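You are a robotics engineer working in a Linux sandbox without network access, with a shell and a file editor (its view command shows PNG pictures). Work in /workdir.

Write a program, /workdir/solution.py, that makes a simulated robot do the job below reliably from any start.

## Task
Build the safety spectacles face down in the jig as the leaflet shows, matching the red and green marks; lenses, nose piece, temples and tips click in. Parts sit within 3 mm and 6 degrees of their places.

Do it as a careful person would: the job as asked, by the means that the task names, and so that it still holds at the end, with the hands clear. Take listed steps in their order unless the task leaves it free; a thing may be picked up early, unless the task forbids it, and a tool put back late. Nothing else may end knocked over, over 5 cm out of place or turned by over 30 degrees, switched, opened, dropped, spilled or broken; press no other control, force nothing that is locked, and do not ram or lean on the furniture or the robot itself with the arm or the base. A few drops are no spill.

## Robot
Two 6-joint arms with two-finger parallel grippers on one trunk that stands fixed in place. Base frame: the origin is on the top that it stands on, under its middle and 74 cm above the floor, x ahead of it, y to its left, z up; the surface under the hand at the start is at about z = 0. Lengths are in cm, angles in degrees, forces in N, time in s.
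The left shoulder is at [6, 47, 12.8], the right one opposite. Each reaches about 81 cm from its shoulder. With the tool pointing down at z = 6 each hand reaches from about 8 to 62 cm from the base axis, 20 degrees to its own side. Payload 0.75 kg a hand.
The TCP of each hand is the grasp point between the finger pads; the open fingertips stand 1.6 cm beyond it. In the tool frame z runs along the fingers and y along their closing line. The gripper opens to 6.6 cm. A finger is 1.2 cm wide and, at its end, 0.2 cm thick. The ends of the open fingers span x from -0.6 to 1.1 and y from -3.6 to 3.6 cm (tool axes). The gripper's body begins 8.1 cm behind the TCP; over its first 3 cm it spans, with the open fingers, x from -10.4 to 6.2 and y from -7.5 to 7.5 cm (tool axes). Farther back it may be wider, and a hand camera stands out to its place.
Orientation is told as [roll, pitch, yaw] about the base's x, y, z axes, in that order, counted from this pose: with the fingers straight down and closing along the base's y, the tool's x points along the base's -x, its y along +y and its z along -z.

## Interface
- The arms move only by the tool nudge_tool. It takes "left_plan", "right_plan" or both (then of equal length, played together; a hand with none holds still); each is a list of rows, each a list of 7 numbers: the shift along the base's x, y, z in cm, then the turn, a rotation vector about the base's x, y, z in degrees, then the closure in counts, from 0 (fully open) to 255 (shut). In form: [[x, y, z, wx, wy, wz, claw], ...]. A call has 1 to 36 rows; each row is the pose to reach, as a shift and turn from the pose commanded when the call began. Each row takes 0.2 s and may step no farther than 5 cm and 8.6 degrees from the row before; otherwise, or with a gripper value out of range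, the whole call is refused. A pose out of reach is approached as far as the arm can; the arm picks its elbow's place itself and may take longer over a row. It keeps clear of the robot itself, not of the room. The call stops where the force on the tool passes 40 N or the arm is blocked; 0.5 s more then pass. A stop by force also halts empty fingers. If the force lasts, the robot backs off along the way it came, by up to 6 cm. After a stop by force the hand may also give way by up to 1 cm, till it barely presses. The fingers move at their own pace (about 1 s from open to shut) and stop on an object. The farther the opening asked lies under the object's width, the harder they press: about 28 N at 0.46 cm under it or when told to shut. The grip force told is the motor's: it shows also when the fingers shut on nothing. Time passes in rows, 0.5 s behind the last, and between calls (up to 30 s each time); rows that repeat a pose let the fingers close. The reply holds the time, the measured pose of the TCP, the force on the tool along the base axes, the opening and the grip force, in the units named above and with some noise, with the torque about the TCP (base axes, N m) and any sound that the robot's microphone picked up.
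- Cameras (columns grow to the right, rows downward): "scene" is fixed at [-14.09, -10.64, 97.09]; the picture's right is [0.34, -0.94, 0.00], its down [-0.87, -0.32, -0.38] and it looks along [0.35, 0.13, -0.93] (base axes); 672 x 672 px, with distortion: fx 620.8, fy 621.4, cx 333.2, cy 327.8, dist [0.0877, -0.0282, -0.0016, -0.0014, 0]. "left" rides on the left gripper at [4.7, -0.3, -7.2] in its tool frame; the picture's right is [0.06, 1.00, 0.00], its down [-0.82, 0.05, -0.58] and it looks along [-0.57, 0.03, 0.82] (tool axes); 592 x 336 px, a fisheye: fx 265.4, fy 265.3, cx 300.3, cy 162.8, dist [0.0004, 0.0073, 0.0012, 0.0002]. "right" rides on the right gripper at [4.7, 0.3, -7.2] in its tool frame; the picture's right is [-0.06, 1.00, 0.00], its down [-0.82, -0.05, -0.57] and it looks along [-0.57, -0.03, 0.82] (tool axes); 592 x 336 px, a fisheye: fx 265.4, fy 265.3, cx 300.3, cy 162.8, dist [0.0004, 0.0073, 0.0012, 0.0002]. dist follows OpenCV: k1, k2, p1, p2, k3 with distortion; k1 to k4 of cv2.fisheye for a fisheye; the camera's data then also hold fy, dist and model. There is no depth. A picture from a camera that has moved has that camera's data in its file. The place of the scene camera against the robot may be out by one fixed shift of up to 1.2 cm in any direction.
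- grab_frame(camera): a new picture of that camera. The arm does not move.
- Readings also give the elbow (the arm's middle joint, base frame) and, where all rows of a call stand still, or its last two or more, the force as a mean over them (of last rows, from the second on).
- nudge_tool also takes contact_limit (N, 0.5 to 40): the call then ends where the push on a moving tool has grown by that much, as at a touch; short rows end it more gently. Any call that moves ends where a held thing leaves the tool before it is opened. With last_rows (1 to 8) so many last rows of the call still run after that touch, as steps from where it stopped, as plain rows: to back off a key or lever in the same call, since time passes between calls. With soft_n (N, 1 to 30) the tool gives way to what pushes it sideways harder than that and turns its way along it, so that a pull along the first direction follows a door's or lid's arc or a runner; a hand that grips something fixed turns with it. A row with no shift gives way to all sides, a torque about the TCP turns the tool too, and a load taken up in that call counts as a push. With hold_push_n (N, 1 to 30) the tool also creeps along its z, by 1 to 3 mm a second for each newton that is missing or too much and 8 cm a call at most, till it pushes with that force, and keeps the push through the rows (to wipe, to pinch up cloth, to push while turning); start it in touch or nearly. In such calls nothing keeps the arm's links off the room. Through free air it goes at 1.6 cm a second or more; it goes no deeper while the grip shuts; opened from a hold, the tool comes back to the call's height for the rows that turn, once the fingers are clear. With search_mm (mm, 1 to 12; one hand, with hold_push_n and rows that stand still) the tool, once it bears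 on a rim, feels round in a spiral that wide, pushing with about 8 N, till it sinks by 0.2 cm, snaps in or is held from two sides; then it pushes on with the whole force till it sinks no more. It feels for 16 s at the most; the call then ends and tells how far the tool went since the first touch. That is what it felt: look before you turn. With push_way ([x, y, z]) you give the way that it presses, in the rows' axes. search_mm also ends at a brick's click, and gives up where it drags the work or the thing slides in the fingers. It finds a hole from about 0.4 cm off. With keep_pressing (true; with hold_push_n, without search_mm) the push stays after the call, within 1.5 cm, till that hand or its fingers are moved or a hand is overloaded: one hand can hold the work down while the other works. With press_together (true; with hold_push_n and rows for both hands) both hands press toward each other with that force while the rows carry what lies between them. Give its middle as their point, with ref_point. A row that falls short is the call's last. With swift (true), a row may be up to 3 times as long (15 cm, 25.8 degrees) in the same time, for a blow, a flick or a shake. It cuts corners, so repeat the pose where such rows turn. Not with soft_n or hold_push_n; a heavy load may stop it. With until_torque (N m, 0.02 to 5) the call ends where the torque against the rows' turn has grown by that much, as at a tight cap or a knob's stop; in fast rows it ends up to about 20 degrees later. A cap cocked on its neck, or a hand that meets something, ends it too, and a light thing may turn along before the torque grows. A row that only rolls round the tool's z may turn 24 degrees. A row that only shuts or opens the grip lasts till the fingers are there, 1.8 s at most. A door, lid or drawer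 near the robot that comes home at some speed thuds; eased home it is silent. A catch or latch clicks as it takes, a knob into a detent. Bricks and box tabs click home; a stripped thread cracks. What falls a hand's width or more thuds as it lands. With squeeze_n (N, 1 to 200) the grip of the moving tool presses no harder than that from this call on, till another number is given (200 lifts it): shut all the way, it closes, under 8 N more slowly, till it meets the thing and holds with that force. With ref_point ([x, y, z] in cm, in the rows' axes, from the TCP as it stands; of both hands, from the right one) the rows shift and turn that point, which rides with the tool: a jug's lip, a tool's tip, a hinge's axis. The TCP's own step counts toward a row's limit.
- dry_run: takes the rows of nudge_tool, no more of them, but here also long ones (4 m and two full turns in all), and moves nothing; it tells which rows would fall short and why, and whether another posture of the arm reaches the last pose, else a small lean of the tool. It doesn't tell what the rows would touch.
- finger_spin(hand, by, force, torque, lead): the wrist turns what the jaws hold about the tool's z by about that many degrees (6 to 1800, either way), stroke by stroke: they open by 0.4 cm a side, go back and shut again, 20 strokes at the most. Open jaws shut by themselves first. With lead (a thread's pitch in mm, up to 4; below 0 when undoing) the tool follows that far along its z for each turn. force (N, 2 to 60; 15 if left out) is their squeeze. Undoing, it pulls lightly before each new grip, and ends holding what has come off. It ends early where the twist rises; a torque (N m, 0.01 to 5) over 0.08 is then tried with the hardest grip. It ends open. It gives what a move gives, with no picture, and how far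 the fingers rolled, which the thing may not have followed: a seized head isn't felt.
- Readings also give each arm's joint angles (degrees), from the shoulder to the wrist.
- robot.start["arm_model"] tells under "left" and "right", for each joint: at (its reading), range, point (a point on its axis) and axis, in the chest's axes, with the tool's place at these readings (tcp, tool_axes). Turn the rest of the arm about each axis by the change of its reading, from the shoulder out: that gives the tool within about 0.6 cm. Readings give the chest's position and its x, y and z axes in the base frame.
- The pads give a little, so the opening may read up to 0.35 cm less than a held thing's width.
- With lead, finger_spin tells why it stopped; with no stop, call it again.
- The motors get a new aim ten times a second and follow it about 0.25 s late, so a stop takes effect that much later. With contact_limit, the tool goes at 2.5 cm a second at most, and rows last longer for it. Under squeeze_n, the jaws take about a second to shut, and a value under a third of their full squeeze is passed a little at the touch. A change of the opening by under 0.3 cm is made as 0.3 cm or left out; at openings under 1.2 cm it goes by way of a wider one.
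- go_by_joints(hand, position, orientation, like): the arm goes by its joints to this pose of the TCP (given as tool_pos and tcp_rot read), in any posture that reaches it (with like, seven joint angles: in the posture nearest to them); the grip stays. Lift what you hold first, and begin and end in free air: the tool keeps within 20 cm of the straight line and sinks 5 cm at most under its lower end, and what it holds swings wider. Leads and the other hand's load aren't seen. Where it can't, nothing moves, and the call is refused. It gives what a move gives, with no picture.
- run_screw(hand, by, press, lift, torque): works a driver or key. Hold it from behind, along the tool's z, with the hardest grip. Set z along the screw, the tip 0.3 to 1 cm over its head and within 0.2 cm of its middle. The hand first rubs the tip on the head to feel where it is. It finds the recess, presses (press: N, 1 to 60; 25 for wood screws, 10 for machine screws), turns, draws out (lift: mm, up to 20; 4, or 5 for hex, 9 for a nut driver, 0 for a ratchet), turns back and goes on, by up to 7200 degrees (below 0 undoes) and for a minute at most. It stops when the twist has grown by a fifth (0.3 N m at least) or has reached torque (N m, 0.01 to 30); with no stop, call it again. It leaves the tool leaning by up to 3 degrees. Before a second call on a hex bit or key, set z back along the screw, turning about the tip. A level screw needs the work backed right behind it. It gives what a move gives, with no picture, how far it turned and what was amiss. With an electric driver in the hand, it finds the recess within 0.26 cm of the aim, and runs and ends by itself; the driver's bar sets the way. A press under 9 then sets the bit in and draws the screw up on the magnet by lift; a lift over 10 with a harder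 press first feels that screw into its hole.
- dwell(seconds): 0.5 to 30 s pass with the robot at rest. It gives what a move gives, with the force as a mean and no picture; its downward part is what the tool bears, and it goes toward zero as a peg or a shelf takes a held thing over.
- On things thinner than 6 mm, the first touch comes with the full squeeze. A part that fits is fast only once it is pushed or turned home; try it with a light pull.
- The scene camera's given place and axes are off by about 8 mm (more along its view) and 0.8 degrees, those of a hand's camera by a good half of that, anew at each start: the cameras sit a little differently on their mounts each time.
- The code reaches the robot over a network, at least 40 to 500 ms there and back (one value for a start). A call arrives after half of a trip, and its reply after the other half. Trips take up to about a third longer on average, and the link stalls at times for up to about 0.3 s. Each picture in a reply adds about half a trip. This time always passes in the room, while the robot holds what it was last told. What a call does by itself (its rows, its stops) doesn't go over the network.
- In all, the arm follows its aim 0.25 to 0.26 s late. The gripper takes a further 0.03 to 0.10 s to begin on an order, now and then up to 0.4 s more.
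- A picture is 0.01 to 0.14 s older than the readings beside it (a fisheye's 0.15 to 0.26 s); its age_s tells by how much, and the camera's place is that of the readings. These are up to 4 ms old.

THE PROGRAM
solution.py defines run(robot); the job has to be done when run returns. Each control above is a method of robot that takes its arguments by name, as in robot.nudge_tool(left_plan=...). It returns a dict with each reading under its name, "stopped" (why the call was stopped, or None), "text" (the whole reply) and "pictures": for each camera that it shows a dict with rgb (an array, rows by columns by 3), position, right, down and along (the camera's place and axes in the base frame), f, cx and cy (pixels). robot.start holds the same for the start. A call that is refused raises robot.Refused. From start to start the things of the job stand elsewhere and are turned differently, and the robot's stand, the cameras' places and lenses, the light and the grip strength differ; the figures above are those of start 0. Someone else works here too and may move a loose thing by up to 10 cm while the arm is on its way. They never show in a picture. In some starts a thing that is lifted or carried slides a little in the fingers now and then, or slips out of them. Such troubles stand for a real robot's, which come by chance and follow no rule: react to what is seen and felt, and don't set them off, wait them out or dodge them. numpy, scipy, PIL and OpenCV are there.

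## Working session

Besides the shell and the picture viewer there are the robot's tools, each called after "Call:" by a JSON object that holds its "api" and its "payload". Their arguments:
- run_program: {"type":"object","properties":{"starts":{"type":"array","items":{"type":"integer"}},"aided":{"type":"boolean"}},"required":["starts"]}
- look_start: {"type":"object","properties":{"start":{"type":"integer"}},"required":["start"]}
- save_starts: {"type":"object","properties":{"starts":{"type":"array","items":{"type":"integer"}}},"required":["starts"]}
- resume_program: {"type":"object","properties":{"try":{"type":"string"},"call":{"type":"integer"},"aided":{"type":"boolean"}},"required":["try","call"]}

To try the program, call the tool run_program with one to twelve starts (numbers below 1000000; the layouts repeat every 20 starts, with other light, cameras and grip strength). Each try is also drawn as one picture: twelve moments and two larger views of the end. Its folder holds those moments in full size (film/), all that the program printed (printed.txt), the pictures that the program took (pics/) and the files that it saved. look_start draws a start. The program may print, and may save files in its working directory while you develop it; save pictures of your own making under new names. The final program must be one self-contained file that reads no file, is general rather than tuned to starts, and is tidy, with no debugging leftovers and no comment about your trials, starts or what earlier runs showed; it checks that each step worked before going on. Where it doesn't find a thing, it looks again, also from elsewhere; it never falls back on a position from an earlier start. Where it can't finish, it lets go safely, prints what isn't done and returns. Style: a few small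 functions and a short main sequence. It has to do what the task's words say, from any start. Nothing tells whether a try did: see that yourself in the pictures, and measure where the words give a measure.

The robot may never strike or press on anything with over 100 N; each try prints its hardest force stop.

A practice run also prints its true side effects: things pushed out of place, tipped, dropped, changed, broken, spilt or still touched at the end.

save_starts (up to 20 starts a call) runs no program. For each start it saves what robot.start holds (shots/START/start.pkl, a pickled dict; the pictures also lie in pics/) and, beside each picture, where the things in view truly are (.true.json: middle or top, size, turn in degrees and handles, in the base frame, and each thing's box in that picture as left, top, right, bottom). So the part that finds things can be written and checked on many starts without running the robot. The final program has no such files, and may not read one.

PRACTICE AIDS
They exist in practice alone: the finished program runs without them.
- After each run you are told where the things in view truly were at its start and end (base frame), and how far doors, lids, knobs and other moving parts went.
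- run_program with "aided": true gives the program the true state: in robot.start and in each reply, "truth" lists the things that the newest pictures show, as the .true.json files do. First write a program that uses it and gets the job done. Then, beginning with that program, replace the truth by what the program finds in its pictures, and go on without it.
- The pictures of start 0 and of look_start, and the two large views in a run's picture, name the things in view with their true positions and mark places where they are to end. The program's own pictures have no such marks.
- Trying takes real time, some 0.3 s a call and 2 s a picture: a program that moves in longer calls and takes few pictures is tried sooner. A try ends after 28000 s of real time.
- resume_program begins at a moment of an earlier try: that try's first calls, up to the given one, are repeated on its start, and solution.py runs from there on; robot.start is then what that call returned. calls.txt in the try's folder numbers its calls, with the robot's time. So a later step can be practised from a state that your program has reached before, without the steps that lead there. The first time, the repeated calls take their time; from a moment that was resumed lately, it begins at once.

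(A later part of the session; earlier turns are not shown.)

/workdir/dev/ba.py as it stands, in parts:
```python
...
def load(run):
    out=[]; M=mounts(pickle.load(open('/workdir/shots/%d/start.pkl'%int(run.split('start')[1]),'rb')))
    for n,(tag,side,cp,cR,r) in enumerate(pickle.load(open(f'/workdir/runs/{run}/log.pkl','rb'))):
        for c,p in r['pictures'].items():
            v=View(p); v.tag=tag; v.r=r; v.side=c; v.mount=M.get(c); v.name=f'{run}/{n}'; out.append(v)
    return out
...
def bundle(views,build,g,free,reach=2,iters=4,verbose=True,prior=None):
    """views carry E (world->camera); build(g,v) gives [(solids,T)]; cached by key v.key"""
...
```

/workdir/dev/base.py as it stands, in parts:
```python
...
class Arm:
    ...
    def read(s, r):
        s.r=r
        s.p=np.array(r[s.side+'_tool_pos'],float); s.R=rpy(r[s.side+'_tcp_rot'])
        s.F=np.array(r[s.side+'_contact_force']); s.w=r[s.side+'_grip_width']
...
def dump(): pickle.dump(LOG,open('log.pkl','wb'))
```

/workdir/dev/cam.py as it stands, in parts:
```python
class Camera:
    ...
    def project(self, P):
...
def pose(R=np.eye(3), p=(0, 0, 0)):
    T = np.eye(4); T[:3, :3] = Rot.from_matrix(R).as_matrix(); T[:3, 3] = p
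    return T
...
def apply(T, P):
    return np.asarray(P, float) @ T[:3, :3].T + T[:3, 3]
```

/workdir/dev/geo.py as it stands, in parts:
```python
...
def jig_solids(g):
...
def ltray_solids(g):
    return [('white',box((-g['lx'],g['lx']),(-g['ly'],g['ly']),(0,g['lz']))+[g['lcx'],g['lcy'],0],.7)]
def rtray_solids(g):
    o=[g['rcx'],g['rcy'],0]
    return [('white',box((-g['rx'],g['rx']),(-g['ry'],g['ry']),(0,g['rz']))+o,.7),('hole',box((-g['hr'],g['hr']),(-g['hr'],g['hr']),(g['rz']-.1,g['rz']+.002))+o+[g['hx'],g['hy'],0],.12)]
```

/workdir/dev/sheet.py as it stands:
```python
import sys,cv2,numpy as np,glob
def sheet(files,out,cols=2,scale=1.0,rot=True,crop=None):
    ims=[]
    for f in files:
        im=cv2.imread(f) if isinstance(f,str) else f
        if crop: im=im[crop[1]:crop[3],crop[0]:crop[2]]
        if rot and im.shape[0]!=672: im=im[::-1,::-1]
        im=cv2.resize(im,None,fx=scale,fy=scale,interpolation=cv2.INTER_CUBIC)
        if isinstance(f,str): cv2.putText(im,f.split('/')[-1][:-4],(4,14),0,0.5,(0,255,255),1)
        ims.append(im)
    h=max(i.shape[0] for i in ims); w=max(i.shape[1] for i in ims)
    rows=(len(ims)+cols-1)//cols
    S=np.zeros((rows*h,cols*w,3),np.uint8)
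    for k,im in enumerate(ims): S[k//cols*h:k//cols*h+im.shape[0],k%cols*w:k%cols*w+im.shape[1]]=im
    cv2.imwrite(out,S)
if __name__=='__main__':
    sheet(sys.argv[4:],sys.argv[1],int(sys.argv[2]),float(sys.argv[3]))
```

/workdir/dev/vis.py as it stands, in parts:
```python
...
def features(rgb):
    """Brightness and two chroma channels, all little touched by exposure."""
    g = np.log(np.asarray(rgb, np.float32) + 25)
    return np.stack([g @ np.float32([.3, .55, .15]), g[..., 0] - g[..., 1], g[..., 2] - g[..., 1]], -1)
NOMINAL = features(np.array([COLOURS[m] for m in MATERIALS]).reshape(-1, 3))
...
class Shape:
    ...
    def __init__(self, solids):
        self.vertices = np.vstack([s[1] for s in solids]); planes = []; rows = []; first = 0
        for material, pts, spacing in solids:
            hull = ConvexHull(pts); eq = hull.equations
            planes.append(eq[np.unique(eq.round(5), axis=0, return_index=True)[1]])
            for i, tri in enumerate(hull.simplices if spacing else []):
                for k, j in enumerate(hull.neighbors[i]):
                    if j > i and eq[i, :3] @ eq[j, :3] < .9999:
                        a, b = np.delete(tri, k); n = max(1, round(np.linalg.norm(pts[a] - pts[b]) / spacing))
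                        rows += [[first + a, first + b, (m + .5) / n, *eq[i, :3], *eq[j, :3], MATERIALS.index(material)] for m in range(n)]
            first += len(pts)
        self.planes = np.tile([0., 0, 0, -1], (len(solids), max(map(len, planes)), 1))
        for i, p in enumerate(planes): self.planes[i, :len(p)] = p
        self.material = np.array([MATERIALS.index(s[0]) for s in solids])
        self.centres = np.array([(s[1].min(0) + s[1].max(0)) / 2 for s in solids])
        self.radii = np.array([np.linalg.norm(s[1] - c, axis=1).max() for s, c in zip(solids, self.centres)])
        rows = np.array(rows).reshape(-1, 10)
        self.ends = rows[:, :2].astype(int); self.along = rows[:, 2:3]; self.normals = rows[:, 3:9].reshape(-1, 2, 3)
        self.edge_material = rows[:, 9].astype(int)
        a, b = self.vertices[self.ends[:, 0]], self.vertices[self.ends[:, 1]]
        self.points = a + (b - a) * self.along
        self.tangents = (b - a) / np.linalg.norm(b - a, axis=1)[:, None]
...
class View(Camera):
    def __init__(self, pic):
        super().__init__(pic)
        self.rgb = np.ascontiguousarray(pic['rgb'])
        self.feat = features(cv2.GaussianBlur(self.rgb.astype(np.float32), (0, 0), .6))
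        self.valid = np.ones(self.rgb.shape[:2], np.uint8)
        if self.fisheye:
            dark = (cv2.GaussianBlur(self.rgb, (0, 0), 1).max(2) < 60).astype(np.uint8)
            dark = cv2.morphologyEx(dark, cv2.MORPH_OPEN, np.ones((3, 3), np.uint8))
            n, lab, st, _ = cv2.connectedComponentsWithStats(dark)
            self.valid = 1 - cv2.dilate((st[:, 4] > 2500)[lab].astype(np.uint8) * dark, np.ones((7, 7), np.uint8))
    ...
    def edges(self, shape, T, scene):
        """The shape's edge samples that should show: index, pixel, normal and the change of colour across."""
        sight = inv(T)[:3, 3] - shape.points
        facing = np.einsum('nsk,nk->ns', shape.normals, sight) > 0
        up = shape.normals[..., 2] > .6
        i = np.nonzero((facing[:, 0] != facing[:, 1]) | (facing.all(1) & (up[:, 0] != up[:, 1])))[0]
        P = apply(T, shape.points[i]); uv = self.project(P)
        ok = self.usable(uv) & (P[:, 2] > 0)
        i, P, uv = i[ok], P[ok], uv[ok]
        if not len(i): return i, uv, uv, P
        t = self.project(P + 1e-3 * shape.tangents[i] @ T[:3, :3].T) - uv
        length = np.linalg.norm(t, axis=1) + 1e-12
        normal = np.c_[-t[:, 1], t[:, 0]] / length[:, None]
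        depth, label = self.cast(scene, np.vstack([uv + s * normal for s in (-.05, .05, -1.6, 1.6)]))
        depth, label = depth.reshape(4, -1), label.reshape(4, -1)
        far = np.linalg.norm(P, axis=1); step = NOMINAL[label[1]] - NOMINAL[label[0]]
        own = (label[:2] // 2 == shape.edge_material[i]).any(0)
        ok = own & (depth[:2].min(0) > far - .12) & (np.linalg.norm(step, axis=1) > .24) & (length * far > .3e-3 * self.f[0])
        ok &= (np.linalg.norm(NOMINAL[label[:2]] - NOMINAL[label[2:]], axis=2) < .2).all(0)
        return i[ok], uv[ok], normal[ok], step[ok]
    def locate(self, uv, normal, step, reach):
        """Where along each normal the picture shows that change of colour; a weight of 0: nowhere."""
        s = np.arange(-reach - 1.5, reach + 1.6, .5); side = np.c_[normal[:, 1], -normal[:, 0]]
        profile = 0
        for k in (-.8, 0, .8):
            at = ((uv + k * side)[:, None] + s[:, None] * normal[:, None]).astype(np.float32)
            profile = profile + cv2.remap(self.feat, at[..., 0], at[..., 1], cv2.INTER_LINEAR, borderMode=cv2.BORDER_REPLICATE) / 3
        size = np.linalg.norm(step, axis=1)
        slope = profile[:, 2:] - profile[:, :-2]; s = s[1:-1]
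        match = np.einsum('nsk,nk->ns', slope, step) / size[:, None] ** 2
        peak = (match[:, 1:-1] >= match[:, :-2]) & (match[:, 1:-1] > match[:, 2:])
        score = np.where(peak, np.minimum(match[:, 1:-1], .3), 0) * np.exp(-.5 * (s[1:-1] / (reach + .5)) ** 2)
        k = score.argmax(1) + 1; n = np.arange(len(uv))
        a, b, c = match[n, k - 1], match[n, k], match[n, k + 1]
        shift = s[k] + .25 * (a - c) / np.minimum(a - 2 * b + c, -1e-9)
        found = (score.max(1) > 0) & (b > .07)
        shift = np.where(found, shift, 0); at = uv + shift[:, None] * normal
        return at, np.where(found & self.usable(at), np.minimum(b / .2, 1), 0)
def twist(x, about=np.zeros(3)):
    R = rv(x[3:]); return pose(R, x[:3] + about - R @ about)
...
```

View /tmp/a.png

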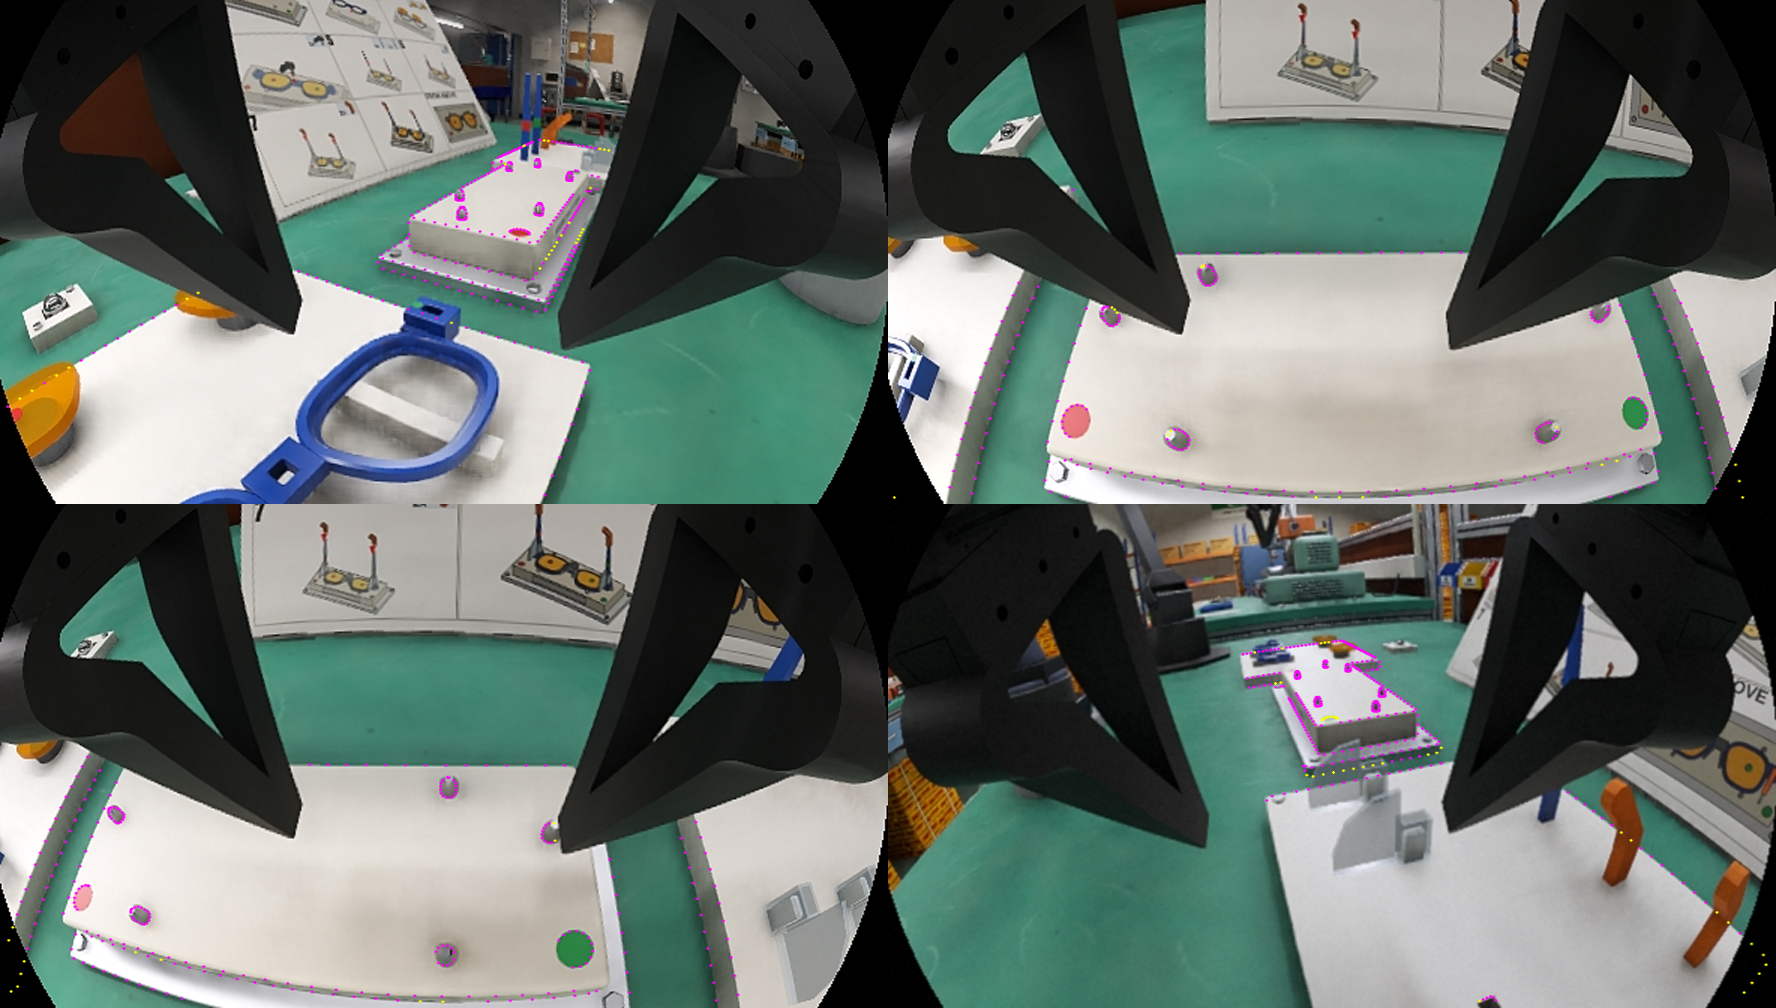

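```bash
cd /workdir; cat >> dev/ba.py <<'EOF'
def plane_view(v,O,a,b,ra,rb,s,grid=1.):
    """picture laid on the plane O + i*a (right) + j*b (up)"""
    I,J=np.meshgrid(np.arange(ra[0],ra[1],1/s),np.arange(rb[1],rb[0],-1/s))
    uv=v.project(apply(v.E,np.array(O)+I[...,None]*np.array(a)+J[...,None]*np.array(b))).astype(np.float32)
    im=cv2.remap(v.rgb[...,::-1].copy(),uv[...,0],uv[...,1],cv2.INTER_CUBIC)
    for i in np.arange(np.ceil(ra[0]/grid)*grid,ra[1],grid):
        cv2.putText(im,'%g'%i,(int((i-ra[0])*s),12),0,.4,(0,0,255))
        for j in np.arange(np.ceil(rb[0]/grid)*grid,rb[1],grid):
            cv2.circle(im,(int(round((i-ra[0])*s)),int(round((rb[1]-j)*s))),1,(0,0,255),-1)
    for j in np.arange(np.ceil(rb[0]/grid)*grid,rb[1],grid): cv2.putText(im,'%g'%j,(0,int((rb[1]-j)*s)),0,.4,(0,0,255))
    return im
EOF
python3 - <<'EOF'
s=open('/workdir/dev/vis.py').read()
old=s[s.index("        profile = 0\n"):s.index("        shift = np.where(found")]
new='''        profile = 0
        for k in (-.8, 0, .8):
            at = ((uv + k * side)[:, None] + s[:, None] * normal[:, None]).astype(np.float32)
            profile = profile + cv2.remap(self.soft, at[..., 0], at[..., 1], cv2.INTER_LINEAR, borderMode=cv2.BORDER_REPLICATE) / 3
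        seen = features(profile); s = s[1:-1]
        match = np.einsum('nsk,nk->ns', seen[:, 2:] - seen[:, :-2], step) / (step * step).sum(1)[:, None]
        peak = (match[:, 1:-1] >= match[:, :-2]) & (match[:, 1:-1] > match[:, 2:])
        score = np.where(peak, np.minimum(match[:, 1:-1], .3), 0) * np.exp(-.5 * (s[1:-1] / (reach + .5)) ** 2)
        k = score.argmax(1) + 1; n = np.arange(len(uv)); b = match[n, k]
        found = (score.max(1) > 0) & (b > .07)
        slope = profile[:, 2:] - profile[:, :-2]
        strength = np.einsum('nsk,nk->ns', slope, slope[n, k])
        k = np.clip(k + strength[n[:, None], np.clip(k[:, None] + np.arange(-2, 3), 0, len(s) - 1)].argmax(1) - 2, 1, len(s) - 2)
        lo, mid, hi = strength[n, k - 1], strength[n, k], strength[n, k + 1]
        shift = s[k] + np.clip(.25 * (lo - hi) / np.minimum(lo - 2 * mid + hi, -1e-9), -.5, .5)
'''
s=s.replace(old,new).replace("self.feat = features(cv2.GaussianBlur(self.rgb.astype(np.float32), (0, 0), .6))","self.soft = cv2.GaussianBlur(self.rgb.astype(np.float32), (0, 0), .6); self.feat = features(self.soft)")
s=s.replace("s = np.arange(-reach - 1.5, reach + 1.6, .5)","s = np.arange(-reach - 1., reach + 1.1, .5)")
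s=s.replace("        ok &= (np.linalg.norm(NOMINAL[label[:2]]","        ok &= ~((label[:2] < 2).any(0) & (shape.points[i, 2] == 0) & (shape.normals[i, :, 2].min(1) < -.99) & (depth[:2].min(0) > far - .12) & shape.bolted)\n        ok &= (np.linalg.norm(NOMINAL[label[:2]]")
s=s.replace("self.edge_material = rows[:, 9].astype(int)","self.edge_material = rows[:, 9].astype(int); self.bolted = solids[0][0] in ('white', 'metal')")
open('/workdir/dev/vis.py','w').write(s)
EOF
cat > dev/t3.py <<'EOF'
exec(open('/workdir/dev/ba.py').read())
V=[v for r in ('003_start0','004_start0') for v in load(r) if v.tag not in ('leaf','nose')]
Es=pickle.load(open('/workdir/dev/E.pkl','rb')); g=pickle.load(open('/workdir/dev/g.pkl','rb'))
dz=1.4-g['lz']
for k in ('lz','rz','jz','jbz'): g[k]+=dz
for v in V: v.E=Es[v.name]@pose(p=[0,0,-dz])
build=lambda g,v=None:[(jig_solids(g),np.eye(4)),(ltray_solids(g),np.eye(4)),(rtray_solids(g),np.eye(4))]
g=bundle(V,build,g,[k for k in g if k not in('ly','lz')],2,6)
pickle.dump({v.name:v.E for v in V},open('/workdir/dev/E2.pkl','wb')); pickle.dump(g,open('/workdir/dev/g2.pkl','wb'))
ims=[plane_view(V[i],[-3.5,25,2.9],[0,-1,0],[1,0,0],r,(-3.2,3.2),75) for i,r in ((5,(-1,8.4)),(3,(-8.4,1)),(4,(-1,8.4)),(1,(-4.7,4.7)))]
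ims+=[plane_view(V[i],[6,y,3.05],[0,-1,0],[1,0,0],(-4.7,4.7),(-3.2,3.2),75) for i,y in ((7,30),(6,30))]
sheet(ims,'/tmp/a.png',2,1.,rot=False)
EOF
python3 dev/t3.py
```

```text
rms 0.241 w/n 0.74 jbx=4.960(0.004) jby=11.002(0.009) jbz=0.788(0.005) jx=3.771(0.003) jy=9.428(0.009) jz=3.010(0.005) dotx=-2.589(0.003) doty=8.522(0.008) dotr=0.556(0.002) pinr=0.293(0.001) pinh=0.481(0.008) pint=0.610(0.009) pinr2=0.204(0.010) p1x=2.696(0.004) p1y=4.998(0.006) p2x=-2.670(0.003) p2y=4.998(0.005) p3x=1.017(0.003) p3y=8.167(0.008) lx=8.986(0.005) lcx=1.001(0.004) lcy=25.024(0.012) rx=8.005(0.008) ry=10.006(0.010) rz=1.439(0.007) rcx=0.012(0.005) rcy=-25.016(0.020) hx=-2.996(0.006) hy=-5.012(0.007) hr=0.294(0.003)
```

View /tmp/a.png

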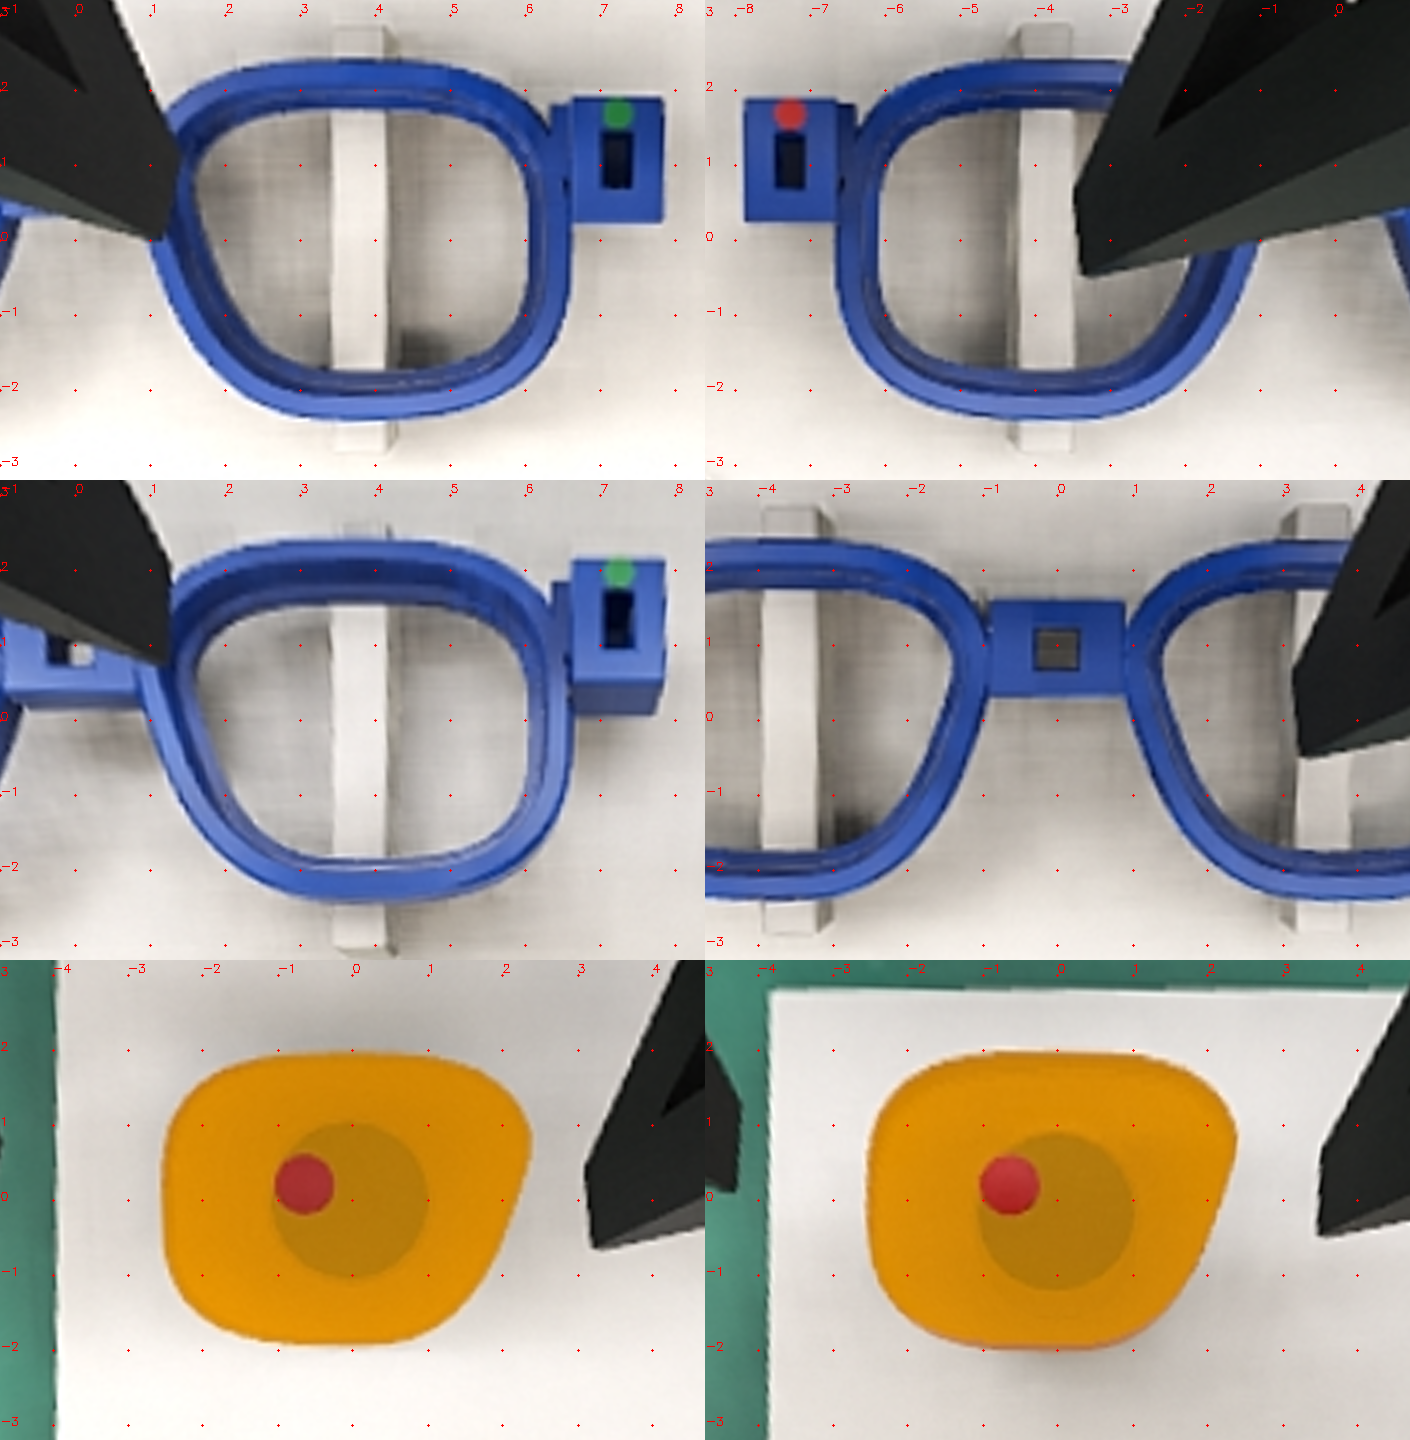

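```bash
cd /workdir; ls; ls dev runs; wc -l dev/*.py; cat dev/base.py dev/kin.py dev/cam.py
```

```text
dev
pics
runs
shots
solution.py
start0
dev:
E.pkl
E2.pkl
ba.py
base.py
cam.py
e1.py
e2.py
e3.py
e4.py
e5.py
g.pkl
g2.pkl
geo.py
kin.py
plot.py
sheet.py
t1.py
t2.py
t3.py
vis.py

runs:
002_start0
003_start0
004_start0
005_start0
005_start20
006_start0
   87 dev/ba.py
   38 dev/base.py
   42 dev/cam.py
   13 dev/e1.py
   27 dev/e2.py
   29 dev/e3.py
   17 dev/e4.py
   15 dev/e5.py
   16 dev/geo.py
   21 dev/kin.py
   20 dev/plot.py
   17 dev/sheet.py
   13 dev/t1.py
   17 dev/t2.py
   12 dev/t3.py
  136 dev/vis.py
  520 total
import numpy as np, cv2, pickle, time
from scipy.spatial.transform import Rotation as Rot
R0 = np.diag([-1., 1., -1.])
def rv(v): return Rot.from_rotvec(np.radians(v)).as_matrix()
def rvec(R): return np.degrees(Rot.from_matrix(R).as_rotvec())
def rpy(a): return Rot.from_euler('xyz', a, degrees=True).as_matrix() @ R0
def to_rpy(R): return Rot.from_matrix(R @ R0).as_euler('xyz', degrees=True)
LOG=[]
class Arm:
    def __init__(s, robot, side):
        s.robot=robot; s.side=side; s.read(robot.start)
        s.cp=s.p.copy(); s.cR=s.R.copy(); s.claw=0
    def read(s, r):
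        s.r=r
        s.p=np.array(r[s.side+'_tool_pos'],float); s.R=rpy(r[s.side+'_tcp_rot'])
        s.F=np.array(r[s.side+'_contact_force']); s.w=r[s.side+'_grip_width']
    def go(s, p=None, R=None, claw=None, step=3., astep=7., hold=1, **kw):
        p=s.cp if p is None else np.array(p,float); R=s.cR if R is None else R
        if claw is not None: s.claw=claw
        while True:
            d=p-s.cp; w=rvec(R@s.cR.T)
            n=max(1,int(np.ceil(max(np.linalg.norm(d)/step, np.linalg.norm(w)/astep))))
            m=min(n,36-hold)
            rows=[[*(d*k/n),*(w*k/n),s.claw] for k in range(1,m+1)]
            rows+= [rows[-1]]*hold
            r=s.robot.nudge_tool(**{s.side+'_plan':[[float(x) for x in q] for q in rows]}, **kw)
            s.cp=s.cp+d*m/n; s.cR=rv(w*m/n)@s.cR
            s.read(r)
            if r['stopped']: print('STOP',r['stopped'])
            if m==n or r['stopped']: break
        return r
    def show(s,tag=''):
        print(tag,s.side,'t',s.r['time_s'],'cmd',s.cp.round(2),to_rpy(s.cR).round(1),'err',(s.p-s.cp).round(2),rvec(s.R@s.cR.T).round(1),'F',s.F,'w',s.w)
    def snap(s,tag,cam=None):
        r=s.robot.grab_frame(camera=cam or s.side)
        LOG.append((tag,s.side,s.cp.copy(),s.cR.copy(),r))
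        return r
def dump(): pickle.dump(LOG,open('log.pkl','wb'))
class Kin:
    def __init__(s, start, side):
        m=start['arm_model'][side]; k=[0,1,3,4,5,6]; c=np.array(start['chest position'])
        s.q0=np.array(m['at'])[k]; s.pt=np.array(m['point'])[k]+c; s.ax=np.array(m['axis'])[k]
        s.ax/=np.linalg.norm(s.ax,axis=1)[:,None]
        s.tcp=np.array(m['tcp'])+c; s.R=Rot.from_matrix(np.array(m['tool_axes']).T).as_matrix()
    def fk(s,q):
        R=np.eye(3); t=np.zeros(3); A=[]; P=[]
        for i in range(6):
            A.append(R@s.ax[i]); P.append(R@s.pt[i]+t)
            Q=rv(s.ax[i]*(q[i]-s.q0[i])); t=t+R@(s.pt[i]-Q@s.pt[i]); R=R@Q
        p=R@s.tcp+t; A=np.array(A)
        J=np.vstack([np.radians(np.cross(A,p-np.array(P))).T,A.T])
        return p,R@s.R,J
    def ik(s,p,R,q):
        q=np.array(q,float)
        for _ in range(50):
            a,B,J=s.fk(q); e=np.r_[p-a,rvec(R@B.T)]
            d=np.linalg.solve(J,e); q+=d*min(1,15/np.abs(d).max())
            if np.abs(d).max()<1e-5: break
        return q
class Camera:
    """Lens model of one picture; R and p are the camera's axes and place as they are read."""
    def __init__(self, pic):
        self.f = np.array([pic['f'], pic.get('fy', pic['f'])], float)
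        self.c = np.array([pic['cx'], pic['cy']], float)
        self.k = np.array(pic.get('dist', np.zeros(5)), float)
        self.fisheye = pic.get('model') == 'fisheye'
        self.T = pose(np.array([pic['right'], pic['down'], pic['along']], float).T, pic['position'])
    def project(self, P):
        x, y, z = P[..., 0], P[..., 1], P[..., 2]
        k = self.k
        if self.fisheye:
            r = np.hypot(x, y) + 1e-12
            t = np.arctan2(r, z); s = t * t
            g = t * (1 + s * (k[0] + s * (k[1] + s * (k[2] + s * k[3])))) / r
            u, v = x * g, y * g
        else:
            z = np.maximum(z, 1e-3); x, y = np.clip(x / z, -1.2, 1.2), np.clip(y / z, -1.2, 1.2)
            s = x * x + y * y
            g = 1 + s * (k[0] + s * (k[1] + s * k[4]))
            u = x * g + 2 * k[2] * x * y + k[3] * (s + 2 * x * x)
            v = y * g + k[2] * (s + 2 * y * y) + 2 * k[3] * x * y
        return np.stack([u, v], -1) * self.f + self.c
    def rays(self, uv):
        uv = np.asarray(uv, float).reshape(-1, 1, 2)
        K = np.array([[self.f[0], 0, self.c[0]], [0, self.f[1], self.c[1]], [0, 0, 1]])
        if self.fisheye:
            m = (uv[:, 0] - self.c) / self.f; d = np.linalg.norm(m, axis=1) + 1e-12; t = d.copy(); k = self.k
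            for _ in range(6):
                s = t * t
                t = d / (1 + s * (k[0] + s * (k[1] + s * (k[2] + s * k[3]))))
            return np.c_[m * (np.sin(t) / d)[:, None], np.cos(t)]
        m = cv2.undistortPoints(uv, K, self.k)[:, 0]
        D = np.c_[m, np.ones(len(m))]
        return D / np.linalg.norm(D, axis=1)[:, None]
def pose(R=np.eye(3), p=(0, 0, 0)):
    T = np.eye(4); T[:3, :3] = Rot.from_matrix(R).as_matrix(); T[:3, 3] = p
    return T
def inv(T):
    return pose(T[:3, :3].T, -T[:3, :3].T @ T[:3, 3])
def apply(T, P):
    return np.asarray(P, float) @ T[:3, :3].T + T[:3, 3]
```

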